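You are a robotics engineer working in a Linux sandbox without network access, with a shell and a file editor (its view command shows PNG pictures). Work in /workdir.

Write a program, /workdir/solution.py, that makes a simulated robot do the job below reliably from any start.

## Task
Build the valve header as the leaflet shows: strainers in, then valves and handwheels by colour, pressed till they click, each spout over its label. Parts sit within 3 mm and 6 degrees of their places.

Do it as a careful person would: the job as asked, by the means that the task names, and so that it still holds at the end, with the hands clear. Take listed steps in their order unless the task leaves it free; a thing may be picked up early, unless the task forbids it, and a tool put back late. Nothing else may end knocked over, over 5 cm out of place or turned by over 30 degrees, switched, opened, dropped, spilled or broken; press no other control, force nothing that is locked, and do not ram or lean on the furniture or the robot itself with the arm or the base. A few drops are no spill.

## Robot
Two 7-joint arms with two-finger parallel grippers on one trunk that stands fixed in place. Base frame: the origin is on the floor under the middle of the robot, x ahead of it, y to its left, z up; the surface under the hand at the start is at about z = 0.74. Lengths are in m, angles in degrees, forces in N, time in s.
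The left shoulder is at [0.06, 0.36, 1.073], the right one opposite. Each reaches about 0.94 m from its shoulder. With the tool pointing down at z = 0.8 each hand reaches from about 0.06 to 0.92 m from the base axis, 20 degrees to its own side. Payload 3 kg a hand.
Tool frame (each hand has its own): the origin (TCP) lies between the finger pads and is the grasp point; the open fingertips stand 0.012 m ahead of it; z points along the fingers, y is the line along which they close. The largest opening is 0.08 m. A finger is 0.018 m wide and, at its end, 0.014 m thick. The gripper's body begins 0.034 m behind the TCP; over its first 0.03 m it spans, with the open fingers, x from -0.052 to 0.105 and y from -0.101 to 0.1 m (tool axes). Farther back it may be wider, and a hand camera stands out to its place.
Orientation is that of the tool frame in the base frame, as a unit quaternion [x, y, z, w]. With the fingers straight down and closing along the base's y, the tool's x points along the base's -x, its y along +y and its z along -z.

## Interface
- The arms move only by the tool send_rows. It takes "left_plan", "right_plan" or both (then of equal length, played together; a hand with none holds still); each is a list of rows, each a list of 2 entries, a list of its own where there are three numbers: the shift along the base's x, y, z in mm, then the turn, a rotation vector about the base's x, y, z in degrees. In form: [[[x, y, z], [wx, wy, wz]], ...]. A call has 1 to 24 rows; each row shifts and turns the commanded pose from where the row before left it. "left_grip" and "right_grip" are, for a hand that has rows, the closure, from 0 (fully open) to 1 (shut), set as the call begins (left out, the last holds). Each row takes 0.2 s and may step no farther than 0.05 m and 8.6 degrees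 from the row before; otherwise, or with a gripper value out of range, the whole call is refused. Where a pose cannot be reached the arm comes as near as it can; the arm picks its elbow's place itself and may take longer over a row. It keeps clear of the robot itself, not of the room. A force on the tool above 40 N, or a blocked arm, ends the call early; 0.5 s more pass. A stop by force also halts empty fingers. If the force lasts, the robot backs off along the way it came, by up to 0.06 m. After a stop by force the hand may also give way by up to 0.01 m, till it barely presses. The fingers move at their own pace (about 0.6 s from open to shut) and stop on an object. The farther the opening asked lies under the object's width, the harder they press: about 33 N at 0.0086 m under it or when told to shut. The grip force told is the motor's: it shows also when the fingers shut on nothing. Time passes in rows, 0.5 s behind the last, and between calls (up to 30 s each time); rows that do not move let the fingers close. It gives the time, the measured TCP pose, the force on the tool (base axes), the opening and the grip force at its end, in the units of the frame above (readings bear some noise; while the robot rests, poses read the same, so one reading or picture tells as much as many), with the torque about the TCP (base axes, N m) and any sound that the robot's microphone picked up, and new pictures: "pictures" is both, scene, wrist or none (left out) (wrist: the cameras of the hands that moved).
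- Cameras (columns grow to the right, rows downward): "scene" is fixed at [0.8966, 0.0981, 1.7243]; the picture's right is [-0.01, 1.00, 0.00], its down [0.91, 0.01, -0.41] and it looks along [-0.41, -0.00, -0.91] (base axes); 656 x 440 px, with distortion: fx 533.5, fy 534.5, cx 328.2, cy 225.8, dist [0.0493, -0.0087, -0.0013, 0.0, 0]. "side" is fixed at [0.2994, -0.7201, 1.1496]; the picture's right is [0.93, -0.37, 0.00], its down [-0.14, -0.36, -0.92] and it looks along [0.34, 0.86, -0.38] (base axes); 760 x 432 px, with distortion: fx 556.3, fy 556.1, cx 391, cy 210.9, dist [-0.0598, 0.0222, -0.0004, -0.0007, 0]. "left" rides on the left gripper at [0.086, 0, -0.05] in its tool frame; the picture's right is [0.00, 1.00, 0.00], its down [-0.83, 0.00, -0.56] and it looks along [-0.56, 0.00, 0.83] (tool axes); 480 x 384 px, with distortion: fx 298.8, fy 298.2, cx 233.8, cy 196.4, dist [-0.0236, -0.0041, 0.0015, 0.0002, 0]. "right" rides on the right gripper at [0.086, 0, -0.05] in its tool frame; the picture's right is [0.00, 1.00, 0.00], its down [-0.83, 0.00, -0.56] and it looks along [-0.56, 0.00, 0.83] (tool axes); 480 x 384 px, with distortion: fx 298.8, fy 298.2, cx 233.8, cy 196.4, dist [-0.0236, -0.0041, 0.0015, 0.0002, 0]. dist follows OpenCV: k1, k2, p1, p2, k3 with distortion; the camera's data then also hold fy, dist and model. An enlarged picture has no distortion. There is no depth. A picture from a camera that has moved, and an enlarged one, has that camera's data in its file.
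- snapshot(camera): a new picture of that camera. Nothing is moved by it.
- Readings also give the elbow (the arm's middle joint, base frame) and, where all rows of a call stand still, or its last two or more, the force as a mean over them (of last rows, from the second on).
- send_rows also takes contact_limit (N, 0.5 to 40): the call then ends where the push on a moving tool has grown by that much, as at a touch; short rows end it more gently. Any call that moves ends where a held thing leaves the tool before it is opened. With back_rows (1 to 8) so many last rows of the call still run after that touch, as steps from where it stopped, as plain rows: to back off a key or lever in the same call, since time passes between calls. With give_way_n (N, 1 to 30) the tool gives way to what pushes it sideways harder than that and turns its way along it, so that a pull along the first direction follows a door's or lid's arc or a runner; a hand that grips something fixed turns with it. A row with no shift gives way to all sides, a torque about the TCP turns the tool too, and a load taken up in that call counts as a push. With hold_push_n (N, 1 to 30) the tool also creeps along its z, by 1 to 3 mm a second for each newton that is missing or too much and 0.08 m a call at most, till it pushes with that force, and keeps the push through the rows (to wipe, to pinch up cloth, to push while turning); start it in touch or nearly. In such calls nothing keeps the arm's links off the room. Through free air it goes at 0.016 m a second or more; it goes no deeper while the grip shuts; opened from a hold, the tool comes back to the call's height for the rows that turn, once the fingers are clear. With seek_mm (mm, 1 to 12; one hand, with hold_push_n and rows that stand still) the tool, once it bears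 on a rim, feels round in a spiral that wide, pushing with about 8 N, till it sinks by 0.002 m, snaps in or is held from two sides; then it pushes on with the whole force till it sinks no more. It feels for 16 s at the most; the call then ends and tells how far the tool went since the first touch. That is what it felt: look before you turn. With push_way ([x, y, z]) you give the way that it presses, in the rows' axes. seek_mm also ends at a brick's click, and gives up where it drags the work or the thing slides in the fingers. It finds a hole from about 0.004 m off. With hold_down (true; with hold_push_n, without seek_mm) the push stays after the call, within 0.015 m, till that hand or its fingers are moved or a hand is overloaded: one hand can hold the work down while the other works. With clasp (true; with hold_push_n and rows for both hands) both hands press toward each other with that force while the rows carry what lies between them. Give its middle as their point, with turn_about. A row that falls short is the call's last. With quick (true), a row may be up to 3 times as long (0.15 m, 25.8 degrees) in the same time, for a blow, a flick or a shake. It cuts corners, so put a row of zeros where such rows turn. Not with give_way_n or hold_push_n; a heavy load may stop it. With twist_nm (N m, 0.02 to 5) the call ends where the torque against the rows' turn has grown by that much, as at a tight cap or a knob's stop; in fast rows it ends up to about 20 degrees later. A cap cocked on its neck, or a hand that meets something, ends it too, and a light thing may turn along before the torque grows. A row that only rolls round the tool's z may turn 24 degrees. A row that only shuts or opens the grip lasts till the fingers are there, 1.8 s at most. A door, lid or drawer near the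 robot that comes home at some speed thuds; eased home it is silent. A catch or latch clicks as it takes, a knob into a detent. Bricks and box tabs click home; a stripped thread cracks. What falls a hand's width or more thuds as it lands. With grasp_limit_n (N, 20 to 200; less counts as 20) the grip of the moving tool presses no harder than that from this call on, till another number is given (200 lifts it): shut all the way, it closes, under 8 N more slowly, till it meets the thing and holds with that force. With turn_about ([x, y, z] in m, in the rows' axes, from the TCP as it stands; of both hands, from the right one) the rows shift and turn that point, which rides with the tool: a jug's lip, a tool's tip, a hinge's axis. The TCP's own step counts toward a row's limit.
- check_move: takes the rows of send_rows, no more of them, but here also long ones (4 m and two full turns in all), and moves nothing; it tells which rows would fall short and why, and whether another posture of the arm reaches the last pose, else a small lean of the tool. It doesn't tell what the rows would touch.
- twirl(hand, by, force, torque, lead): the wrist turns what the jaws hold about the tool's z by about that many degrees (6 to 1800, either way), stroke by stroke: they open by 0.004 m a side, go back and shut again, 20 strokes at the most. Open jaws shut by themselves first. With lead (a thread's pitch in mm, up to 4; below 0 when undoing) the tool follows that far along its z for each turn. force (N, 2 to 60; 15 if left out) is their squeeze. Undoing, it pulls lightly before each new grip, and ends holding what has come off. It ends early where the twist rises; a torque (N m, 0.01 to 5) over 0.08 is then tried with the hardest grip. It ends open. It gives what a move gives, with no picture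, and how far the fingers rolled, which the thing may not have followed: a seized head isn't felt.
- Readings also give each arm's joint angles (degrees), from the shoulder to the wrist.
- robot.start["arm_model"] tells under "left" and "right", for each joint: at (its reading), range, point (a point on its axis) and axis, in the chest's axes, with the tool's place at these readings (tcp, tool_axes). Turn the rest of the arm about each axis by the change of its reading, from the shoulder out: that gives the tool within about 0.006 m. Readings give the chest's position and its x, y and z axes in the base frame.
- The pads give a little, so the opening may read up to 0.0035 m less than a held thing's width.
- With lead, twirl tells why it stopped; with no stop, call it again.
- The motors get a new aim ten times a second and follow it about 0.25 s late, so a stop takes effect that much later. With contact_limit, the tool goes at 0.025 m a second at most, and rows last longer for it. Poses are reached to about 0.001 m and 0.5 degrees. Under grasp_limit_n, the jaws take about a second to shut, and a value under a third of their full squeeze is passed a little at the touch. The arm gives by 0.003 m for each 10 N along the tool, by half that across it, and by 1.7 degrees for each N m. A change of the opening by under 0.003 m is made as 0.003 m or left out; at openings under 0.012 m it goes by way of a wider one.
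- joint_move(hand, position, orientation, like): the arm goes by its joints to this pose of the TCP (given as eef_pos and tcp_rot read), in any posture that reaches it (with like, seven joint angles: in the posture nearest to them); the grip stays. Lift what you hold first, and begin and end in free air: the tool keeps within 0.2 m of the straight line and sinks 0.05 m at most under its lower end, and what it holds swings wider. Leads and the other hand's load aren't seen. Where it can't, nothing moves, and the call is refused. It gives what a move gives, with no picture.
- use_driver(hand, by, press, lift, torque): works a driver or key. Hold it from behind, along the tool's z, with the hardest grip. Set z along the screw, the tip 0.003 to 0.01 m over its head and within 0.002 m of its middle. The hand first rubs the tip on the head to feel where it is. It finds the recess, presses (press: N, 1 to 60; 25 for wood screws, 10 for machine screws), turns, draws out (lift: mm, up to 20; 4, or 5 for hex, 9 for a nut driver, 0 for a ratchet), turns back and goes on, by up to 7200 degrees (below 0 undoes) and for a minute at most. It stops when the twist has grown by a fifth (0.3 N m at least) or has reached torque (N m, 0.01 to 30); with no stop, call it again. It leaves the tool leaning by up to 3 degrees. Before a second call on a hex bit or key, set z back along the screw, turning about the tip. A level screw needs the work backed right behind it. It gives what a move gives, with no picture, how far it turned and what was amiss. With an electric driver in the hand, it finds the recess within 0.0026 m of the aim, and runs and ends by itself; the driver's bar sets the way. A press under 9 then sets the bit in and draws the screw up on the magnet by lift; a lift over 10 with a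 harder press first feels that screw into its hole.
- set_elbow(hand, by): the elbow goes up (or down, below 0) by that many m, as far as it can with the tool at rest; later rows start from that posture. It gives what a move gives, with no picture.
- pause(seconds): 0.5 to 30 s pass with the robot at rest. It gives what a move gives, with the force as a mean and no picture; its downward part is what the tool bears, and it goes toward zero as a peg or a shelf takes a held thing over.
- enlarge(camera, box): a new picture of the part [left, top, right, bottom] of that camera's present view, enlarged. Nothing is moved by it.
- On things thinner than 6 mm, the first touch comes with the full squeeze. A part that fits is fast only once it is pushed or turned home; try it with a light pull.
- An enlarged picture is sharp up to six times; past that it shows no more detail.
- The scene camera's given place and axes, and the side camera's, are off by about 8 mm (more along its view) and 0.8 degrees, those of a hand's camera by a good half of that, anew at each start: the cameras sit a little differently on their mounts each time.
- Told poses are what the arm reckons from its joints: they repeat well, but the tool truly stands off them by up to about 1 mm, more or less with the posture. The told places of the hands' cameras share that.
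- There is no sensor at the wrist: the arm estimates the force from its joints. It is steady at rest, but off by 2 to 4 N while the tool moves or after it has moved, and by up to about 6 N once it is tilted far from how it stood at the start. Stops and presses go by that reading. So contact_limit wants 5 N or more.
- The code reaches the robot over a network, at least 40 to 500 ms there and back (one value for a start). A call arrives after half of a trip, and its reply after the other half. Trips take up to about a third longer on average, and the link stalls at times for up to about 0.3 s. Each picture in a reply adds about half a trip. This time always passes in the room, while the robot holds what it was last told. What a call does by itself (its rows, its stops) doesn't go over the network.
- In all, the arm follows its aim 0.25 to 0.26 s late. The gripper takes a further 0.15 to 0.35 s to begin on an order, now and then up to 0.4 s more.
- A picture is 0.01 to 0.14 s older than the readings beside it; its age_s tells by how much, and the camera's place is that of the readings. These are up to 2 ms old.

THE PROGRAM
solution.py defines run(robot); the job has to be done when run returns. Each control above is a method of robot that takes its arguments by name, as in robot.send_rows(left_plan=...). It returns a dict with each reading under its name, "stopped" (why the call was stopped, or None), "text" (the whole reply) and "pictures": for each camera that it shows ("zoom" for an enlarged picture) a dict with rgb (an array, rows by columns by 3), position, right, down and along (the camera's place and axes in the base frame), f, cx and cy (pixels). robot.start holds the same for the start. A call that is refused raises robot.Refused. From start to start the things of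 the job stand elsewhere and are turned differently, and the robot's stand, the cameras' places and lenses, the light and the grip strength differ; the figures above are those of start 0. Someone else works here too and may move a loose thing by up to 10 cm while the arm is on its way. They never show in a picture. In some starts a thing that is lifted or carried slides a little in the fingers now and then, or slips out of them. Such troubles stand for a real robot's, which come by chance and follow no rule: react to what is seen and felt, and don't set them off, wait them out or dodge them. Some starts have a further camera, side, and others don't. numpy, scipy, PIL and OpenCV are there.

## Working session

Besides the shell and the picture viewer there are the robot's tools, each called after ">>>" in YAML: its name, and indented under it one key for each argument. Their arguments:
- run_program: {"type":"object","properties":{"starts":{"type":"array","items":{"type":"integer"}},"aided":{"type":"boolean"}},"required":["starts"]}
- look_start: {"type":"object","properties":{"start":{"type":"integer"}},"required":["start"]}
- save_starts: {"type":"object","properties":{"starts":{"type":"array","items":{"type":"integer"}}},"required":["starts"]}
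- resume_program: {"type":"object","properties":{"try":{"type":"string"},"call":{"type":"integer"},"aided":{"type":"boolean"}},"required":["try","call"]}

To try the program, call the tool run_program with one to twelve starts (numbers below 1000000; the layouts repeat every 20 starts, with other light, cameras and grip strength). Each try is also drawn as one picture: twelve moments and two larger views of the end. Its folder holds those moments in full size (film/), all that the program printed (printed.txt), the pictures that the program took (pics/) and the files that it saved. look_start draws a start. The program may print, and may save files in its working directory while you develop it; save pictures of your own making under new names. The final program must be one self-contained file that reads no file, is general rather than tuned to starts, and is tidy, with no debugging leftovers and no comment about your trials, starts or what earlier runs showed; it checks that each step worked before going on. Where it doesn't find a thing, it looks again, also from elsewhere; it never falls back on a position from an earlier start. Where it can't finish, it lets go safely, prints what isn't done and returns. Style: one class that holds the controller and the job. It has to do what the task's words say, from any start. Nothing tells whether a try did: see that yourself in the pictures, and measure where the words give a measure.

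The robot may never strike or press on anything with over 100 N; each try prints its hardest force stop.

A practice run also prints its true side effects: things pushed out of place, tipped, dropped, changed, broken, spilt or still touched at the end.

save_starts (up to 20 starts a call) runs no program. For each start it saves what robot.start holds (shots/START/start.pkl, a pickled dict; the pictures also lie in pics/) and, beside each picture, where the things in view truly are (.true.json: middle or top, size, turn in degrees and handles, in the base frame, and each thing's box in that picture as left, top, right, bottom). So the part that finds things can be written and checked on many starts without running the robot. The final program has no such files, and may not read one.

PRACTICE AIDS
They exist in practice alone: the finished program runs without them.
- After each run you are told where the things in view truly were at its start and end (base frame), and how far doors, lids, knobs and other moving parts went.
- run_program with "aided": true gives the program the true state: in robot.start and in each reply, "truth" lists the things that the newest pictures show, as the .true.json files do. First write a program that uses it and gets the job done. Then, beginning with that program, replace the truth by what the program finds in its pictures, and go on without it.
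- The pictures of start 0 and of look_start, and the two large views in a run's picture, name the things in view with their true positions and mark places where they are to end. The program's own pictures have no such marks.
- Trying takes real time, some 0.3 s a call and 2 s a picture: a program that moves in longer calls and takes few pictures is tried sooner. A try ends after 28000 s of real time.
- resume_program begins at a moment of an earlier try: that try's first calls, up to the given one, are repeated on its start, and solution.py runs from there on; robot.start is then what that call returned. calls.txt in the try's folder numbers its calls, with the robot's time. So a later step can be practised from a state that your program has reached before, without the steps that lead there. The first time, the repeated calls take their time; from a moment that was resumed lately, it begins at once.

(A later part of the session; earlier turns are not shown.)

```bash
cd /workdir && cat src/b_job.py
```

```text
def fit_header(view, pose, bare):
    """Fits the header near the pose; gives the fit and its score."""
    outline = header_outline(bare)
    pose = refine([view], outline, levelled(pose), (8, 8, 3, 0.15, 0.15, 3), (6, 5, 4, 3, 2, 2, 1.5, 1.5))
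    return pose, match(view, outline, pose[None], 0.6, 0.25)[0]


def fit_held(views, kind, pose):
    """Fits a part between the fingers, which may have slid or swung there; gives the fit and its score."""
    view, tool = views[-1], views[-1].tool
    x, z, swing = grid(np.arange(-9, 9.1, 1.5), np.arange(-9, 19, 1.5), np.arange(-20, 21, 4)).T
    poses = tool @ frame(np.c_[x, 0 * x, z], np.outer(swing, (0, 1, 0))) @ inverse(tool) @ pose
    scores = match(views[0], OUTLINES[kind], poses, 1.5)
    spread = (4, 0.7, 4, 0.7, 5, 5 if kind == "valve" else 0.01)
    fits = [refine(views[:1], OUTLINES[kind], start, spread, pivot=tool)
            for start in [pose, *poses[np.argsort(-scores)[:3]]]]
    pose = fits[match(view, OUTLINES[kind], np.array(fits), 1.0).argmax()]
    pose = refine(views[-1:], OUTLINES[kind], pose, spread, (3, 2, 2, 1.5, 1.5, 1.5), tool)
    return pose, match(view, OUTLINES[kind], pose[None], 0.6)[0]


# ---------------------------------------------------------------- the hand among the things

def pointing_down(position, yaw=0.0):
    """The tool with its fingers down and, at yaw 0, its camera on the robot's side."""
    return frame(position, (0, 0, yaw)) @ frame(turn=(0, 180, 0))


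def path(start, end, step):
    """Poses from one to the other that begin and end gently, no farther apart than step."""
    shift, turn = end[:3, 3] - start[:3, 3], turn_of(end @ inverse(start))
    count = int(np.ceil(1.5 * max(np.linalg.norm(shift) / step, np.linalg.norm(turn) / 8))) + 1
    share = np.linspace(0, 1, count + 1)[1:, None]
    share = share * share * (3 - 2 * share)
    poses = frame(turn=share * turn) @ start
    poses[:, :3, 3] = start[:3, 3] + share * shift
    return list(poses)


def finger_corners(opening, side):
    pad = grid((-10, 10), (opening / 2 - 1, opening / 2 + 13), (-8, FINGERTIP + 1))
    root = grid((-13, 13), (opening / 2 + 2, opening / 2 + 26), (-30,))
    return np.vstack([pad, root]) * (1, side, 1)


def hull_points(kind):
    """Points around a part, in its frame."""
    angle, z = grid(np.radians(np.arange(0, 360, 20)), (-1, PARTS[kind].height)).T
    return np.c_[(PARTS[kind].radius + 1.5) * np.c_[np.cos(angle), np.sin(angle)], z]


def clearance(tool, opening, obstacles):
    """Least gap between a hand that comes down to this pose and the obstacles (x, y, top, radius)."""
    boxes = [((-10, opening / 2, -FINGERTIP), (10, opening / 2 + 14)), ((-12, opening / 2, 10), (12, opening / 2 + 24)),
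             ((-52, 0, 34), (130, 104))]
    obstacles = np.asarray(obstacles, float).reshape(-1, 4)
    x, y, z = placed(inverse(tool), obstacles[:, :3]).T
    least = np.inf
    for (x0, y0, bottom), (x1, y1) in boxes:
        beside = np.hypot(x - np.clip(x, x0, x1), np.abs(y) - np.clip(np.abs(y), y0, y1)) - obstacles[:, 3]
        least = np.maximum(beside, 3 * (z + bottom)).min(initial=least)
    return least


# ---------------------------------------------------------------- the job

class HeaderJob:
    """Drives the two hands and keeps what is known of the things on the table.

    A step that goes wrong raises RuntimeError; the part is then looked for and tried again.
    """

    def __init__(self, robot):
        self.robot = robot
        self.hands = [SimpleNamespace(name=name, correction=np.eye(4), held=None, parked=False) for name in SHOULDERS]
        self.read(robot.start)
        for hand in self.hands:
            hand.aim = hand.tool
            hand.mount = inverse(hand.tool) @ told_pose(robot.start["pictures"][hand.name])
        self.table = TABLE
        self.header = None
        self.colours = None
        self.loose = []
        self.mounted = {}
        self.blocked = []

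    # ------------------------------------------------------------ moving

    def read(self, reply):
        for hand in self.hands:
            if f"{hand.name}_eef_pos" in reply:
                hand.tool = frame(np.asarray(reply[f"{hand.name}_eef_pos"]) * 1000)
                hand.tool[:3, :3] = Rotation.from_quat(reply[f"{hand.name}_tcp_rot"]).as_matrix()
                hand.force = np.asarray(reply[f"{hand.name}_contact_force"], float)
                hand.width = reply[f"{hand.name}_grip_width"] * 1000
        return reply

    def send(self, hand, poses, opening=None, **options):
        """Plays rows through the poses; gives the last reply. Rows count from the commanded pose, hand.aim."""
        if opening is not None:
            options[f"{hand.name}_grip"] = float(np.clip(1 - opening / 80, 0, 1))
        hand.parked = False
        for first in range(0, len(poses), 24):
            batch = poses[first:first + 24]
            rows = [[(b[:3, 3] - a[:3, 3]).tolist(), turn_of(b @ inverse(a)).tolist()]
                    for a, b in zip([hand.aim] + batch, batch)]
            reply = self.read(self.robot.send_rows(**{f"{hand.name}_plan": rows}, **options))
            hand.aim = hand.tool if reply["stopped"] else batch[-1]
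            if hand.held and opening is None and hand.width < PARTS[hand.held.kind].width - 6:
                kind, hand.held = hand.held.kind, None
                raise RuntimeError(f"the {kind} slipped out of the {hand.name} hand")
            if reply["stopped"]:
                break
        return reply

    def glide(self, hand, *poses, step=30.0, **options):
        """Moves through free air by way of the poses."""
        rows = [row for a, b in zip((hand.aim,) + poses, poses) for row in path(a, b, step)]
        reply = self.send(hand, rows + [poses[-1]], **options)
        error = hand.tool[:3, 3] - poses[-1][:3, 3]
        if reply["stopped"] or np.linalg.norm(error) > 6:
            hand.aim = hand.tool
            raise RuntimeError(f"the {hand.name} hand did not get where it was sent: {reply['stopped']}")
        hand.aim = frame(hand.aim[:3, 3] + 0.3 * error) @ frame(turn=0.3 * turn_of(hand.tool @ inverse(hand.aim))) \
            @ frame(-hand.aim[:3, 3]) @ hand.aim

    def grip(self, hand, opening):
        self.send(hand, [hand.aim], opening=opening)

    def safe_height(self, hand):
        """The TCP's height at which the hand and its load pass over everything."""
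        hang = PARTS[hand.held.kind].grip + 5 if hand.held else FINGERTIP
        return max(top for _, _, top, _ in self.obstacles()) + hang + 18

    def travel(self, hand, pose, **options):
        """Goes to the pose over the things, the other hand having made room."""
        for other in self.hands:
            if other is not hand:
                self.park(other)
        self.cross(hand, pose, **options)

    def cross(self, hand, pose, **options):
        ways = [pose]
        if apart(hand.aim, pose) > 15 or abs(wrapped(yaw_of(hand.aim) - yaw_of(pose))) > 10:
            height = self.safe_height(hand)
            ways = [raised(end, height - end[2, 3]) for end in (hand.aim, pose) if end[2, 3] < height - 1] + ways
        self.glide(hand, *ways, **options)

    def park(self, hand):
        if not hand.parked:
            self.cross(hand, pointing_down((450, 1.2 * SHOULDERS[hand.name][1], self.table + 280)), step=45)
            hand.parked = True

    def reach(self, hand, pose):
        return np.linalg.norm(pose[:2, 3] - SHOULDERS[hand.name])

    def within_reach(self, hand, pose, reach):
        """The pose, drawn in toward the shoulder where it lies too far off."""
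        inward = (SHOULDERS[hand.name] - pose[:2, 3]) * max(1 - reach / self.reach(hand, pose), 0)
        return frame((*inward, 0)) @ pose

    # ------------------------------------------------------------ looking

    def view_of(self, hand, picture, zoom=1.0):
        told = told_pose(picture)
        view = make_view(picture, told @ hand.correction, zoom)
        view.tool, view.opening = told @ inverse(hand.mount), hand.width
        return view

    def look(self, hand):
        return self.view_of(hand, self.robot.snapshot(camera=hand.name)["pictures"][hand.name])

    def look_closer(self, hand, view, points):
        """An enlarged picture of the part of the view that shows the points."""
        pixels = np.clip(project(view, points), 0, view.size)
        low, high = pixels.min(0) - 8, pixels.max(0) + 8
        zoom = float(np.clip((view.size / (high - low)).min(), 1.5, 4))
        half = view.size / zoom / 2
        middle = np.clip((low + high) / 2, half, view.size - half)
        box = [int(value) for value in (*(middle - half), *(middle + half))]
        return self.view_of(hand, self.robot.enlarge(camera=hand.name, box=box)["pictures"]["zoom"], zoom)

    def past_hand(self, hand, view):
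        """The view with the fingers and what they hold marked as hiding it."""
        view = SimpleNamespace(**{**vars(view), "free": view.free.copy()})
        for side in (-1, 1):
            cover(view, placed(view.tool, finger_corners(view.opening, side)))
        if hand.held:
            cover(view, placed(view.tool @ hand.held.grasp, hull_points(hand.held.kind)))
        return view

    def port(self, number, height=0.0):
        """Upright pose over a port, turned as the header is."""
        return frame((self.header @ frame((0, PORT_Y[number], height)))[:3, 3], (0, 0, yaw_of(self.header)))

    def spot_header(self, view):
        """Brings the header's pose up to date, if the view shows it."""
        bare = [port for port in range(4) if ("valve", port) not in self.mounted]
        guesses = [] if self.header is None else [self.header]
        for guess in header_guesses(view, self.table, self.colours):
            if all(apart(guess, other) > 2 for other in guesses):
                guesses.append(guess)
        fits = [fit_header(view, guess, bare) for guess in guesses]
        poses = [pose for pose, score in fits if score > 0.5 and self.labels_agree(view, pose)]
        if poses:
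            self.header = poses[match(view, header_outline(bare), np.array(poses), 0.6, 1.0).argmax()]
            self.table = self.header[2, 3]
        return bool(poses)

    def labels_agree(self, view, header):
        seen = label_colours(view, header)
        if self.colours is None:
            return "plain" not in seen and len(set(seen) - {None}) >= 2
        return sum((colour == known) - (colour not in (None, known)) for colour, known in zip(seen, self.colours)) > 0

    def find_header(self):
        """Looks for the header from high over the table."""
        for x, y in grid((500, 600, 400), (0, 200, -200)):
            hand = self.hands[int(y <= 0)]
            self.travel(hand, pointing_down((x, y, self.table + 310)))
            if self.spot_header(self.past_hand(hand, self.look(hand))):
                return
        raise RuntimeError("the header is not to be seen")

    def calibrate(self, hand):
        """Finds how the hand's camera sits on its mount, from three pictures of the header,
        and reads the labels."""
        for attempt in range(4):
            middle = self.within_reach(hand, self.header @ frame((-40, 0, 175 + 10 * attempt)), 735)
            views, headers = [], []
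            for x, y, z, yaw in ((-30, -60, 15, 20), (-30, 60, 15, -20), (25, 0, -15, 0)):
                self.travel(hand, pointing_down(middle[:3, 3] + (x, y, z), yaw_of(self.header) + yaw), opening=80)
                views.append(self.look(hand))
                if self.spot_header(self.past_hand(hand, views[-1])):
                    headers.append(self.header)
            if len(headers) < len(views):
                self.find_header()
                continue
            change, header = mount_error(views, self.header)
            views = [self.past_hand(hand, view) for view in views]
            if min(match(view, header_outline(range(4)), header[None], 0.6, 0.25)[0] for view in views) > 0.6:
                hand.correction, self.header = hand.correction @ change, header
                readings = zip(*(label_colours(view, header) for view in views))
                colours = [max(HUES, key=reading.count) if set(reading) & set(HUES) else None for reading in readings]
                if set(colours) == set(HUES):
                    self.colours = colours
                if self.colours:
                    return
        raise RuntimeError("the header and its labels could not be measured")

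    # ------------------------------------------------------------ the loose parts

    def obstacles(self, but=None):
        """What stands on the table, as upright cylinders: x, y, top, radius."""
        if self.header is None:
            return [(0, 0, self.table + 200, 0)]
        things = [(part.pose, PARTS[part.kind].height, PARTS[part.kind].radius)
                  for part in self.loose if part is not but]
        things += [(self.header @ frame((0, y, 0)), 60 if abs(y) == 80 else 45, 17) for y in range(-140, 141, 20)]
        things += [(self.port(port), PORT_TOP, 13) for port in range(4)]
        for kind, port in self.mounted:
            things.append((self.port(port), PARTS[kind].seat + PARTS[kind].height, PARTS[kind].radius))
            if kind == "valve":
                things.append((self.port(port) @ frame((-25, 0, 0)), PARTS[kind].seat + SPOUT_Z + 9, 11))
        return [(*pose[:2, 3], pose[2, 3] + height, radius) for pose, height, radius in things]

    def leaflet(self):
        """The room kept for the leaflet, which leans back behind the header."""
        x, y = self.header[:2, 3]
        return [(x + 100 + 0.45 * z, y + dy, self.table + z, 12) for dy, z in grid(range(-250, 251, 20), range(20, 200, 30))]

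    def on_open_table(self, pose):
        x, y = (inverse(self.header) @ pose)[:2, 3]
        behind = pose[0, 3] - self.header[0, 3] > 130 and abs(y) < 230
        far = min(self.reach(hand, pose) for hand in self.hands) > FULL_REACH + 40
        return not (behind or far or -45 < x < 40 and abs(y) < 175)

    def note_parts(self, hand, view, kind, doubt, near=None, within=np.inf):
        """Looks for standing parts of one kind, closer at those that score over doubt, and notes them."""
        found, tried = [], []
        for part in sorted(standing_candidates(view, kind, self.table, 8, near, within), key=lambda p: -p.score):
            if part.score < doubt or not self.on_open_table(part.pose) or any(apart(part.pose, p) < 12 for p in tried):
                continue
            tried.append(part.pose)
            if part.score < SURE + 0.05 and doubt < SURE:
                close = self.look_closer(hand, view, placed(part.pose, hull_points(kind) * 1.3))
                part = fit_standing([self.past_hand(hand, close)], kind, part.pose)
            if part.score > SURE and (part.colour or kind != "wheel"):
                found.append(part)
        self.loose = [old for old in self.loose if all(apart(old.pose, new.pose) > 15 for new in found)] + found
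        return found

    def forget(self, part):
        self.loose = [other for other in self.loose if other is not part]

    def lookouts(self, kind):
        """Places to search from, the likeliest first: beside the header, then all around it."""
        side = 1 if kind == "valve" else -1
        first = (20, side * 305, 165) if kind == "strainer" else (-20, side * 305, 185)
        rest = [(x, side * y, 175) for x in (0, -130) for y in (300, 180, 420, 60, -60, -180, -300, -420)]
        for x, y, z in [first] + rest:
            pose = pointing_down(self.header[:3, 3] + (x, y, z))
            hand = min(self.hands, key=lambda hand: self.reach(hand, pose))
            yield hand, self.within_reach(hand, pose, EASY_REACH)

    def find(self, kind, colour, port):
        """A loose part of that kind and colour, searched for if none is known."""
        lookouts = self.lookouts(kind)
        while True:
            parts = [part for part in self.loose if part.kind == kind and part.colour in (colour, None)]
            if parts:
                return min(parts, key=lambda p: (p.colour != colour, apart(p.pose, self.port(port))))
            hand, pose = next(lookouts, (None, None))
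            if hand is None:
                raise RuntimeError(f"no {kind} for port {port + 1} is to be seen")
            self.travel(hand, pose)
            view = self.past_hand(hand, self.look(hand))
            for each in PARTS:
                self.note_parts(hand, view, each, 0.35 if each == kind else SURE + 0.05)

    def grasp_pose(self, hand, part):
        """Where the hand takes a standing part with the most room and the least turn."""
        shape, turn = PARTS[part.kind], yaw_of(part.pose)
        obstacles = self.obstacles(but=part) + self.leaflet()

        def cost(yaw):
            tool = pointing_down(part.pose[:3, 3] + (0, 0, shape.grip), yaw)
            askew = {"strainer": 0, "valve": wrapped(yaw - turn, 180), "wheel": wrapped(yaw - turn, 45)}[part.kind]
            crowded = max(6 - clearance(tool, shape.opening, obstacles), 0)
            crowded += 5 * sum(apart(tool, tried) < 8 and abs(wrapped(yaw - yaw_of(tried), 180)) < 20 for tried in self.blocked)
            return crowded + 0.01 * abs(yaw) + 0.1 * abs(askew) + 100 * (abs(askew) > 25), tool

        return min((cost(yaw) for yaw in np.arange(-90, 90.1, 1.5)), key=lambda option: option[0])[1]

    def look_again(self, hand, part, within):
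        """The part as it stands now, which may not be where it was."""
        view = self.past_hand(hand, self.look(hand))
        self.forget(part)
        seen = fit_standing([view], part.kind, part.pose)
        if seen.score > SURE and seen.colour in (part.colour, None) and apart(seen.pose, part.pose) < 6:
            self.loose.append(seen)
        else:
            found = [other for other in self.note_parts(hand, view, part.kind, 0.35, part.pose, within)
                     if None in (other.colour, part.colour) or other.colour == part.colour]
            if not found:
                raise RuntimeError(f"the {part.kind} is not where it was")
            seen = min(found, key=lambda other: apart(other.pose, part.pose) - 60 * (other.colour == part.colour))
        if seen.colour is None and apart(seen.pose, part.pose) < 15:
            seen.colour = part.colour
        return seen

    def pick(self, hand, part, colour):
        """Comes down on a standing part in stages, looking again at each, and lifts it."""
        shape = PARTS[part.kind]
        above = shape.height + FINGERTIP + 7 - shape.grip
        hover = self.table + 115 - part.pose[2, 3] - shape.grip
        stage = 0
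        for _ in range(8):
            grasp = self.grasp_pose(hand, part)
            if stage == 0:
                self.travel(hand, raised(grasp, max(hover, above + 12)), opening=shape.opening)
            else:
                self.glide(hand, raised(grasp, above), contact_limit=6)
            before, part = part, self.look_again(hand, part, 130)
            if part.colour not in (colour, None):
                raise RuntimeError(f"that {part.kind} is {part.colour}")
            stage = stage + 1 if apart(part.pose, before.pose) < (12, 4)[stage] else 0
            if stage == 2:
                break
        else:
            raise RuntimeError(f"the {part.kind} could not be pinned down")
        grasp = pointing_down(part.pose[:3, 3] + (0, 0, shape.grip), yaw_of(grasp))
        self.blocked.append(grasp)
        self.glide(hand, raised(grasp, above - 3), grasp, contact_limit=6)
        self.blocked.pop()
        self.grip(hand, 0)
        if abs(hand.width - shape.width) > 3:
            self.grip(hand, max(shape.opening, hand.width + 6))
            raise RuntimeError(f"the fingers did not close on the {part.kind}")
        self.forget(part)
        part.grasp, hand.held = inverse(hand.tool) @ part.pose, part
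        part.grasp[1, 3] = 0
        try:
            self.glide(hand, raised(hand.aim, self.safe_height(hand) - hand.aim[2, 3]), step=12)
        except RuntimeError:
            self.loose.append(part)
            raise

    def check_hold(self, hand):
        """Measures how the part lies in the fingers; gives the view, for what lies beyond it."""
        part, view = hand.held, self.look(hand)
        close = self.look_closer(hand, view, placed(view.tool @ part.grasp, hull_points(part.kind)))
        pose, score = fit_held([view, close], part.kind, view.tool @ part.grasp)
        if score < 0.35:
            raise RuntimeError(f"the {part.kind} can't be made out in the fingers")
        part.grasp = inverse(view.tool) @ pose
        if part.kind != "strainer":
            part.colour = part_colour(close, part.kind, pose) or part.colour
        return self.past_hand(hand, view)

    def tool_for(self, hand, place):
        """The tool's pose that brings the held part upright to the place, turned with it where that counts."""
        part = hand.held
        upright = pointing_down((0, 0, 0)) @ part.grasp
        turn = {"strainer": 0, "valve": yaw_of(upright), "wheel": wrapped(yaw_of(upright), 45)}[part.kind]
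        return place @ frame(turn=(0, 0, yaw_of(upright) - turn)) @ inverse(part.grasp)

    def release(self, hand, rise):
        kind, hand.held = hand.held.kind, None
        self.grip(hand, PARTS[kind].opening)
        self.glide(hand, raised(hand.aim, rise), step=15)

    def put_down(self, hand):
        """Stands the held part on the free table before the header, where both hands reach it."""
        part = hand.held
        spots = [frame((self.header[0, 3] - back, self.header[1, 3] / 2 + y, self.table))
                 for back, y in grid((165, 200), (0, 50, -50, 100, -100))]
        obstacles = self.obstacles()
        spot = max(spots, key=lambda spot: min(
            clearance(pointing_down(spot[:3, 3] + (0, 0, 14)), 60, obstacles), 15,
            *(np.hypot(*(spot[:2, 3] - (x, y))) - 45 for x, y, _, _ in obstacles)))
        yaw = yaw_of(self.tool_for(hand, spot))
        spot = spot @ frame(turn=(0, 0, np.clip(yaw, -90, 90) - yaw))
        self.travel(hand, raised(self.tool_for(hand, spot), 45))
        self.check_hold(hand)
        tool = self.tool_for(hand, spot)
        self.glide(hand, raised(tool, 5), contact_limit=6)
        self.send(hand, path(hand.aim, raised(tool, -10), 2), contact_limit=5)
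        part.pose = frame((*(hand.tool @ part.grasp)[:2, 3], self.table), (0, 0, yaw_of(hand.tool @ part.grasp)))
        self.loose.append(part)
        self.release(hand, 60)

    # ------------------------------------------------------------ mounting

    def seat_pose(self, view, kind, port):
        """Where the part is to end; a wheel follows its valve's stem."""
        if kind != "wheel":
            return self.port(port, PARTS[kind].seat)
        valve, score = self.fit_mounted([view], "valve", port)
        return valve @ frame((0, 0, PARTS[kind].seat - PARTS["valve"].seat))

    def fit_mounted(self, views, kind, port):
        pose = self.header @ self.mounted.get((kind, port), frame((0, PORT_Y[port], PARTS[kind].seat)))
        pose = refine(views, OUTLINES[kind], pose, (1, 1, 2, 2, 2, 4 if kind == "valve" else 0.01))
        return pose, match(views[-1], OUTLINES[kind], pose[None], 0.6)[0]

    def line_up(self, hand, port):
        """Brings the held part just over its place; gives the tool's pose with the part home."""
        kind, colour = hand.held.kind, self.colours[port]
        shape = PARTS[kind]
        over = shape.rim - shape.seat + 5
        self.travel(hand, raised(self.tool_for(hand, self.port(port, shape.seat)), over + 30))
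        for attempt in range(6):
            view = self.check_hold(hand)
            if kind != "strainer" and hand.held.colour != colour:
                raise RuntimeError(f"the {kind} in the hand is not {colour}")
            if not self.spot_header(view):
                raise RuntimeError("the header is not where it was")
            home = self.tool_for(hand, self.seat_pose(view, kind, port))
            error = inverse(view.tool) @ raised(home, over)
            if np.linalg.norm(error[:3, 3]) < 2.5 and np.linalg.norm(turn_of(error)) < 2:
                return home
            if apart(view.tool, home) > 8:
                self.travel(hand, raised(home, over + 30))
            else:
                self.glide(hand, raised(home, over), contact_limit=6)
        raise RuntimeError(f"the {kind} could not be lined up")

    def feed(self, hand, home, stop, most):
        """Pushes the part down its line in short steps, till it stands stop mm over home or takes
        the force most. Each step makes good what the arm yields sideways under load; where the
        part is held up, the line gives way to the sideways force. Gives whether it clicked."""
        rest, line = hand.force, home[:2, 3].copy()
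        inward = (SHOULDERS[hand.name] - line) / self.reach(hand, home)
        offset, turn, clicked, stalls = np.zeros(2), np.zeros(3), False, 0
        for _ in range(80):
            force, height = hand.force - rest, hand.tool[2, 3] - home[2, 3]
            stalls += force[2] > most
            if height < stop + 0.5 or stalls > 5 or clicked and force[2] > 24:
                break
            step = 0 if force[2] > most else min(3.0 if force[2] < min(12, most - 3) else 1.5, height - stop)
            aim = frame(turn=turn) @ home
            aim[:3, 3] = (*(line + offset + inward * 0.08 * max(force[2] - 2, 0)), hand.aim[2, 3] - step)
            reply = self.send(hand, path(hand.aim, aim, 4.5))
            clicked = clicked or bool(reply.get("heard"))
            if reply["stopped"]:
                break
            force, sunk = hand.force - rest, height - (hand.tool[2, 3] - home[2, 3])
            sideways = np.linalg.norm(force[:2])
            if sunk < 1 and force[2] > 3 and sideways > max(2.5, 0.2 * force[2]):
                line += force[:2] / sideways * min(0.1 * sideways, 0.5)
            offset = np.clip(offset + 0.4 * (line - hand.tool[:2, 3]), -4, 4)
            turn = np.clip(turn + 0.3 * turn_of(home @ inverse(hand.tool)), -1.5, 1.5)
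        return clicked

    def mount(self, hand, port):
        kind = hand.held.kind
        home = self.line_up(hand, port)
        if kind == "strainer":
            stop = max(self.port(port, PORT_TOP)[2, 3] + FINGERTIP + 1.5 - home[2, 3], 0.5)
            self.feed(hand, home, stop, 7)
            done = hand.tool[2, 3] - home[2, 3] < stop + 2
        else:
            done = self.feed(hand, home, -6, 33)
        self.send(hand, path(hand.aim, hand.tool, 2.5))
        if not done:
            self.glide(hand, raised(hand.aim, home[2, 3] + PARTS[kind].rim - PARTS[kind].seat + 8 - hand.aim[2, 3]), step=5)
            raise RuntimeError(f"the {kind} did not go home")
        self.mounted[kind, port] = frame((0, PORT_Y[port], PARTS[kind].seat))
        self.release(hand, 45)
        self.check_seat(hand, kind, port)

    def check_seat(self, hand, kind, port):
        view = self.past_hand(hand, self.look(hand))
        self.spot_header(view)
        close = self.look_closer(hand, view, placed(self.header @ self.mounted[kind, port], hull_points(kind)))
        pose, score = self.fit_mounted([view, close], kind, port)
        self.mounted[kind, port] = inverse(self.header) @ pose

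    def carrier(self, part, port):
        """The hand that is to take the part: one that reaches both it and its port, if there is one."""
        def cost(hand):
            to_part, to_port = self.reach(hand, part.pose), self.reach(hand, self.port(port))
            return to_part > FULL_REACH, not self.serves(hand, port), max(to_part, to_port)
        return min(self.hands, key=cost)

    def serves(self, hand, port):
        nearest = min(self.reach(each, self.port(port)) for each in self.hands)
        return self.reach(hand, self.port(port)) <= max(EASY_REACH, nearest)

    def install(self, kind, port):
        colour = None if kind == "strainer" else self.colours[port]
        for _ in range(12):
            hand = next((hand for hand in self.hands if hand.held), None)
            try:
                if hand is None:
                    part = self.find(kind, colour, port)
                    hand = self.carrier(part, port)
                    self.pick(hand, part, colour)
                fits = hand.held.colour in (colour, None) and abs(yaw_of(self.tool_for(hand, frame()))) < 30
                if fits and self.serves(hand, port):
                    self.mount(hand, port)
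                    return
                self.put_down(hand)
            except RuntimeError as trouble:
                print(f"{kind} {port + 1}: {trouble}")
                if hand:
                    self.back_off(hand)
        raise RuntimeError(f"the {kind} of port {port + 1} could not be fitted")

    def back_off(self, hand):
        self.send(hand, path(hand.aim, raised(hand.aim, max(self.safe_height(hand) - hand.aim[2, 3], 0)), 15))

    def run(self):
        steps = [(kind, port) for kind in PARTS for port in range(4)]
        try:
            if not any(self.spot_header(self.past_hand(hand, self.view_of(hand, self.robot.start["pictures"][hand.name])))
                       for hand in self.hands):
                self.find_header()
            for hand in self.hands:
                self.calibrate(hand)
            for kind, port in steps:
                self.install(kind, port)
        except (RuntimeError, self.robot.Refused) as trouble:
            print(f"Stopped: {trouble}")
        for hand in self.hands:
            self.park(hand)
        missing = [f"{kind} {port + 1}" for kind, port in steps if (kind, port) not in self.mounted]
        print("Not done: " + ", ".join(missing) if missing else "The header is built.")


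def run(robot):
    HeaderJob(robot).run()
```

```bash
cd /workdir && cat src/z_dev.py && cat rp.py && cat tmp/t3.py && cat tmp/x2.py
```

```text
# ======== dev layer
import time as _time, traceback as _tb, pickle as _pk
np.set_printoptions(suppress=True, linewidth=200, precision=2)
_LOG = []
def _f(v, d=1): return ' '.join(f'{x:.{d}f}' for x in np.ravel(v))
def _p(T): return _f(T[:3, 3]) + ' r ' + _f(turn_of(T))
def _pt(T): return _f(T[:3, 3]) + ' r ' + _f(turn_of(T @ inverse(pointing_down((0, 0, 0)))))
_log = open('log.txt', 'w')
_N = [0]; _T = [0.0]; _P = [-1]
def L(*a): print(f'[{_N[0]} p{_P[0]}]', *a, file=_log, flush=True)
class _Robot:
    def __init__(s, r): s.r = r; s.start = r.start; s.Refused = r.Refused; s.truth = r.start.get('truth')
    def __getattr__(s, name):
        fn = getattr(s.r, name)
        def call(**kw):
            rep = fn(**kw); _N[0] += 1; _T[0] = rep.get('time', _T[0]) or _T[0]
            _P[0] += len(rep.get('pictures') or {})
            if rep.get('truth'): s.truth = rep['truth']
            if name == 'send_rows':
                h = 'left' if 'left_plan' in kw else 'right'
                T = frame(np.asarray(rep[h + '_eef_pos']) * 1000); T[:3, :3] = Rotation.from_quat(rep[h + '_tcp_rot']).as_matrix()
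                L('     ', h[0], len(kw[h + '_plan']), _pt(T), 'F', _f(rep[h + '_contact_force']), 'w', _f(rep[h + '_grip_width'] * 1000), rep.get('heard', ''), (rep['stopped'] or '')[:90])
            return rep
        return call
def _wrap(name, after=None, owner=None):
    owner = owner or HeaderJob
    fn = globals()[name] if owner == 'g' else getattr(owner, name)
    def w(*a, **k):
        if after is None: L(name, *[getattr(x, 'name', None) or (f'{x.kind} {x.colour} {x.score:.2f} {_p(x.pose)}' if hasattr(x, 'kind') else x) for x in a[1:]])
        r = fn(*a, **k)
        if after: after(r, *a)
        return r
    if owner == 'g': globals()[name] = w
    else: setattr(owner, name, w)
def _true(job, kind, pose):
    best = None
    for t in job.robot.truth or []:
        if {'strainer': 'mesh strainer', 'valve': 'push-fit valve', 'wheel': ' handwheel', 'header': 'copper header'}[kind] in t['name']:
            c = np.array(t['centre']) * 1000; c[2] = t['foot_top_z'][0] * 1000
            c += frame(turn=(0, 0, t['yaw'] + 90))[:3, 0] * {'valve': 7.8, 'header': 20}.get(kind, 0)
            e = pose[:3, 3] - c
            if best is None or np.linalg.norm(e) < np.linalg.norm(best[0]): best = (e, t)
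    return f"ERR {_f(best[0])} yaw {best[1]['yaw'] + 90:.0f} tilt {best[1]['tilt']} {best[1]['name'][:6]}" if best else ''
for _n in ('install', 'pick', 'mount', 'put_down', 'calibrate', 'find_header', 'back_off'): _wrap(_n)
_wrap('spot_header', lambda r, j, v: L('  header', r, _p(j.header) if r else '', _true(j, 'header', j.header) if r else ''))
_wrap('fit_header', lambda r, *a: L('    fit_header', f'{r[1]:.2f}'), 'g')
_wrap('mount_error', lambda r, *a: L('  MOUNT', _f(r[0][:3, 3], 2), _f(turn_of(r[0]), 2), 'header', _p(r[1])), 'g')
_wrap('note_parts', lambda r, j, h, v, kind, *a: [L('  note', p.kind, p.colour, f'{p.score:.2f}', _p(p.pose), _true(j, kind, p.pose)) for p in r])
_wrap('fit_standing', lambda p, views, kind, pose: views[-1].zoom > 1 and L('    zoomfit', kind, p.colour, f'{p.score:.2f}', _p(p.pose)), 'g')
_wrap('look_again', lambda p, j, *a: L('  AGAIN', p.kind, p.colour, f'{p.score:.2f}', _p(p.pose), _true(j, p.kind, p.pose)))
_wrap('fit_held', lambda r, views, kind, pose: L('  HELD', kind, f'{r[1]:.2f}', 'was', _p(pointing_down((0, 0, 0)) @ inverse(views[0].tool) @ pose), 'now', _p(pointing_down((0, 0, 0)) @ inverse(views[0].tool) @ r[0])), 'g')
_wrap('fit_mounted', lambda r, j, views, kind, port: L('  MOUNTED', kind, port, f'{r[1]:.2f}', _p(inverse(j.port(port)) @ r[0]), _true(j, kind, r[0])))
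_wrap('line_up', lambda r, j, h, port: L('  HOME', _pt(r)))
_print = print
def print(*a, **k):
    if 'file' not in k: L('PRINT', *a)
    _print(*a, **k)
def run(robot):
    t0 = _time.process_time()
    try:
        j = HeaderJob(_Robot(robot)); _pk.dump({h.name: h.mount for h in j.hands}, open('mounts.pkl', 'wb')); j.run()
    except Exception: L(_tb.format_exc()); raise
    print(f'calls {_N[0]} time {_T[0]:.0f} cpu {_time.process_time() - t0:.0f}')
import sys,re,glob,json,os
sys.path.insert(0,'/workdir')
exec(open('/workdir/src/a_vision.py').read()+open('/workdir/src/b_job.py').read())
from mont import mont
np.set_printoptions(suppress=True,linewidth=160,precision=2)
def rundir(r): return glob.glob(f"/workdir/runs/{int(str(r).split(chr(95))[0]):03d}_start{str(r).split(chr(95))[1] if chr(95) in str(r) else chr(42)}")[0]
def corr(r):
    m=[list(map(float,l.split('MOUNT ')[1].split()[:6])) for l in open(rundir(r)+'/log.txt') if ' MOUNT ' in l]
    return {h:frame(x[:3],x[3:]) for h,x in zip(('left','right'),m)}
MOUNT=frame((86,0,-50.7))
MOUNT[:3,:3]=np.array([[0,1,0],[-np.cos(np.radians(34.2)),0,-np.sin(np.radians(34.2))],[-np.sin(np.radians(34.2)),0,np.cos(np.radians(34.2))]]).T
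def files(r): return sorted((f for f in glob.glob(f'{rundir(r)}/pics/*.png') if not os.path.basename(f).startswith('000')),key=lambda f:int(os.path.basename(f).split('_')[0]))
def view(r,n):
    F=files(r); f=F[n]; p=json.load(open(f[:-4]+'.json')); p['rgb']=cv2.imread(f)[:,:,::-1]
    k=n
    while F[k].split('_')[-1][:-4] not in('left','right'): k-=1
    hand=F[k].split('_')[-1][:-4]
    t=told_pose(p); v=make_view(p,t@corr(r).get(hand,np.eye(4)),p['f']/298.8 if 'dist' not in p else 1.0); v.tool=t@inverse(MOUNT); v.rgb=p['rgb']; v.hand=hand
    return v
def overlay(view,items,k=1):
    im=cv2.resize(np.ascontiguousarray(view.rgb[:,:,::-1]).astype(np.uint8),None,fx=k,fy=k,interpolation=cv2.INTER_CUBIC)
    for outline,pose,*txt in items:
        if callable(outline): out,px,_=drawn(view,outline,pose[None]); px=px[0][out[0,:,6]>0]
        else: px=project(view,placed(pose,outline))
        for u in px: cv2.circle(im,tuple((((u+.5)*k-.5)*16).astype(int).tolist()),12,(255,0,255),-1,cv2.LINE_AA,4)
        if txt and len(px): cv2.putText(im,txt[0],tuple((px.max(0)*k).astype(int).tolist()),0,0.4,(255,255,0),1)
    return im
if __name__=='__main__':
    r=sys.argv[1]; F=files(r); ims=[]
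    for n in eval(sys.argv[2]):
        im=cv2.imread(F[n]); cv2.putText(im,f'p{n}',(4,18),0,0.6,(255,0,255),2); ims.append(im)
    mont(ims,'tmp/a.jpg',int(sys.argv[3]) if len(sys.argv)>3 else 3,int(sys.argv[4]) if len(sys.argv)>4 else None)
exec(open('rp.py').read().split("if __name__")[0])
import pickle,time
from multiprocessing import Pool
NAME={'strainer': 'mesh strainer', 'valve': 'push-fit valve', 'wheel': ' handwheel'}
def cen(p): return placed(p.pose,np.array([[-7.8*(p.kind=='valve'),0,PARTS[p.kind].height/2]]))[0]
def job(a):
    r,n,tag,w,truth,kind=a
    v=view(r,n)
    for side in (-1,1): cover(v,placed(v.tool,finger_corners(w,side)))
    t0=time.time(); C=sorted(candidates(v,kind,740,True),key=lambda p:-p.score); dt=time.time()-t0
    keep=[]
    for p in C:
        if all(np.linalg.norm(cen(p)-cen(q))>14 for q in keep): keep.append(p)
    out=[]; T=[t for t in truth if NAME[kind] in t['name']]
    used=set()
    for t in T:
        c=np.array(t['centre'])*1000; px=project(v,c)[0]; d=np.linalg.norm(c-v.pose[:3,3])
        m=[p for p in keep if np.linalg.norm(cen(p)-c)<20]
        used|={id(p) for p in m}
        if t['tilt']>5 and (px>30).all() and (px<v.size-30).all() and d<380 and v.free[int(px[1]),int(px[0])]:
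            p=m[0] if m else None
            out.append(f"{r} p{n} {tag[:4]} d{d:.0f} {t['name'][:12]} tilt {t['tilt']} -> "+(f"{p.score:.2f} {p.colour} tilt {tilt_of(p.pose):.0f} err {(cen(p)-c).round(0)}" if p else 'MISS'))
    fp=[round(float(p.score),2) for p in keep if id(p) not in used and p.score>0.5 and (p.colour or kind=='strainer') and cen(p)[0]<pickle.load(open(rundir(r)+'/data.pkl','rb'))['header'][0,3]+110]
    if fp: out.append(f'{r} p{n} {kind} FP {fp}')
    return out,dt
if __name__=='__main__':
    J=[]
    for s in (0,3,5,7,9,12):
        r=f'15_{s}'; D=pickle.load(open(rundir(r)+'/data.pkl','rb'))
        for n,tag,h,w,tr in D['data']:
            for kind in sys.argv[1].split(','):
                if tag=='lookout' or NAME[kind] in tag: J.append((r,n,tag,w,D['truth'],kind))
    R=Pool(2).map(job,J)
    for o,dt in R:
        for l in o: print(l)
    print(np.mean([dt for o,dt in R]))

def run(robot):
    j = HeaderJob(_Robot(robot)); R = j.robot
    _pk.dump({h.name: h.mount for h in j.hands}, open('mounts.pkl', 'wb'))
    rng = np.random.default_rng(int(abs(j.hands[0].tool[0, 3]) * 100))
    j.find_header()
    for h in j.hands: j.calibrate(h)
    log = []
    for kind, port in [('wheel', 0), ('wheel', 1), ('wheel', 2), ('strainer', 0), ('strainer', 1), ('strainer', 3), ('valve', 1), ('valve', 2)]:
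        try:
            colour = None if kind == 'strainer' else j.colours[port]
            part = j.find(kind, colour, port); h = j.carrier(part, port)
            j.pick(h, part, colour)
            end = raised(j.tool_for(h, j.port(port, PARTS[kind].rim)), 35)
            start = raised(h.aim, max(end[2, 3] - h.aim[2, 3], 0) if kind == 'wheel' else 0)
            if kind == 'wheel': j.glide(h, start)
            rows = path(h.aim, raised(end, max(h.aim[2, 3] - end[2, 3], 0)), 30)
            k = int(rng.uniform(0, 0.55) * len(rows))
            h.held = None
            if k: j.send(h, rows[:k])
            j.send(h, rows[k:k + 5], opening=PARTS[kind].opening)
            L('DROP', kind, port, k, len(rows), _pt(rows[k]))
            j.loose = []
            R.pause(seconds=4)
        except RuntimeError as e: print(e)
    for h in j.hands: j.park(h)
    truth = R.snapshot(camera='scene')['truth']
    data = []
    def shot(h, tag):
        rep = R.snapshot(camera=h.name); data.append((_P[0], tag, h.name, h.width, rep['truth']))
    for x, y in grid((0, -150), (-300, -100, 100, 300)):
        pose = pointing_down(j.header[:3, 3] + (x, y, 185)); h = min(j.hands, key=lambda h: j.reach(h, pose))
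        try: j.travel(h, j.within_reach(h, pose, 770), opening=80); shot(h, 'lookout')
        except RuntimeError as e: print(e)
    for t in truth:
        if any(w in t['name'] for w in ('strainer', 'push-fit', ' handwheel')) and t['tilt'] > 5:
            c = np.array(t['centre']) * 1000
            print(t['name'], _f(inverse(j.header)[:3] @ np.r_[c, 1], 0), 'tilt', t['tilt'], 'yaw', t['yaw'])
            for z, yaw in ((130, 0), (125, 50)):
                pose = pointing_down((c[0], c[1], j.table + z), yaw); h = min(j.hands, key=lambda h: j.reach(h, pose))
                if c[2] < 700 or j.reach(h, pose) > 790 or j.reach(h, pose) < 300 or c[0] > j.header[0, 3] + 120: continue
                try:
                    j.travel(h, pose); shot(h, t['name'])
                    if yaw == 0:
                        v = j.look(h); j.look_closer(h, v, c + grid((-30, 30), (-30, 30), (0,)))
                except RuntimeError as e: print(e)
    _pk.dump(dict(data=data, header=j.header, truth=truth), open('data.pkl', 'wb'))
```

```bash
cd /workdir && cp tmp/sol_v2.py solution.py && tail -5 solution.py && ls runs | tail -20 && cat layouts.txt | head -30
```

```text
    t0 = _time.process_time()
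    try:
        j = HeaderJob(_Robot(robot)); _pk.dump({h.name: h.mount for h in j.hands}, open('mounts.pkl', 'wb')); j.run()
    except Exception: L(_tb.format_exc()); raise
    print(f'calls {_N[0]} time {_T[0]:.0f} cpu {_time.process_time() - t0:.0f}')
012_start5
012_start6
012_start7
013_start10
013_start11
013_start12
013_start13
013_start16
013_start18
013_start19
013_start8
013_start9
014_start0
015_start0
015_start12
015_start3
015_start5
015_start7
015_start9
016_start0
--- 0 [0.5504, 0.2334, 1.013] [0.5423, -0.2527, 1.0474] [-0.0001, -0.0002, 1.073] [1.0, -0.0004, 0.0] {'scene': ((440, 656), 533.5), 'right': ((384, 480), 298.8), 'left': ((384, 480), 298.8), 'side': ((432, 760), 556.3)} [0.8966 0.0981 1.7243]
    blue handwheel [0.557, -0.27, 0.753] [0.039, 0.039, 0.017] -90.0 0 [0.745, 0.762]
    blue push-fit valve [0.572, 0.435, 0.781] [0.037, 0.052, 0.072] -90.0 0 [0.745, 0.816]
    copper header [0.608, 0.078, 0.778] [0.34, 0.12, 0.076] -93.0 0 [0.74, 0.816]
    green handwheel [0.557, -0.18, 0.753] [0.039, 0.039, 0.017] -90.0 0 [0.745, 0.762]
    green push-fit valve [0.572, 0.335, 0.781] [0.037, 0.052, 0.072] -90.0 0 [0.745, 0.816]
    handwheel tray [0.615, -0.225, 0.747] [0.2, 0.19, 0.014] -90.0 0 [0.74, 0.754]
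    header leaflet [0.839, 0.095, 0.873] [0.42, 0.193, 0.265] -91.0 0 [0.74, 1.005]
    mesh strainer [0.681, -0.294, 0.764] [0.017, 0.017, 0.038] -90.0 0 [0.745, 0.783]
    mesh strainer [0.681, -0.248, 0.764] [0.017, 0.017, 0.038] -90.0 0 [0.745, 0.783]
    mesh strainer [0.681, -0.202, 0.764] [0.017, 0.017, 0.038] -90.0 0 [0.745, 0.783]
    mesh strainer [0.681, -0.156, 0.764] [0.017, 0.017, 0.038] -90.0 0 [0.745, 0.783]
    red handwheel [0.623, -0.18, 0.753] [0.039, 0.039, 0.017] -90.0 0 [0.745, 0.762]
    red push-fit valve [0.662, 0.335, 0.781] [0.037, 0.052, 0.072] -90.0 0 [0.745, 0.816]
    valve tray [0.615, 0.385, 0.747] [0.2, 0.19, 0.014] -90.0 0 [0.74, 0.754]
    yellow handwheel [0.623, -0.27, 0.753] [0.039, 0.039, 0.017] -90.0 0 [0.745, 0.762]
    yellow push-fit valve [0.662, 0.435, 0.781] [0.037, 0.052, 0.072] -90.0 0 [0.745, 0.816]
--- 1 [0.5593, 0.1924, 1.0413] [0.5908, -0.2256, 1.0528] [0.0, 0.0001, 1.073] [1.0, -0.0004, 0.0] {'scene': ((440, 656), 363.2), 'right': ((384, 480), 298.8), 'left': ((384, 480), 298.8), 'side': ((432, 760), 556.3)} [0.5216 0.2232 1.7821]
    blue handwheel [0.557, -0.27, 0.753] [0.039, 0.039, 0.017] -90.0 0 [0.745, 0.762]
    blue push-fit valve [0.572, 0.435, 0.781] [0.037, 0.052, 0.072] -90.0 0 [0.745, 0.816]
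    copper header [0.617, 0.092, 0.778] [0.34, 0.12, 0.076] -93.0 0 [0.74, 0.816]
    green handwheel [0.557, -0.18, 0.753] [0.039, 0.039, 0.017] -90.0 0 [0.745, 0.762]
    green push-fit valve [0.572, 0.335, 0.781] [0.037, 0.052, 0.072] -90.0 0 [0.745, 0.816]
    handwheel tray [0.615, -0.225, 0.747] [0.2, 0.19, 0.014] -90.0 0 [0.74, 0.754]
    header leaflet [0.83, 0.048, 0.873] [0.42, 0.193, 0.265] -92.0 0 [0.74, 1.005]
    mesh strainer [0.681, -0.294, 0.764] [0.017, 0.017, 0.038] -90.0 0 [0.745, 0.783]
    mesh strainer [0.681, -0.248, 0.764] [0.017, 0.017, 0.038] -90.0 0 [0.745, 0.783]
    mesh strainer [0.681, -0.202, 0.764] [0.017, 0.017, 0.038] -90.0 0 [0.745, 0.783]
    mesh strainer [0.681, -0.156, 0.764] [0.017, 0.017, 0.038] -90.0 0 [0.745, 0.783]
    red handwheel [0.623, -0.18, 0.753] [0.039, 0.039, 0.017] -90.0 0 [0.745, 0.762]
```

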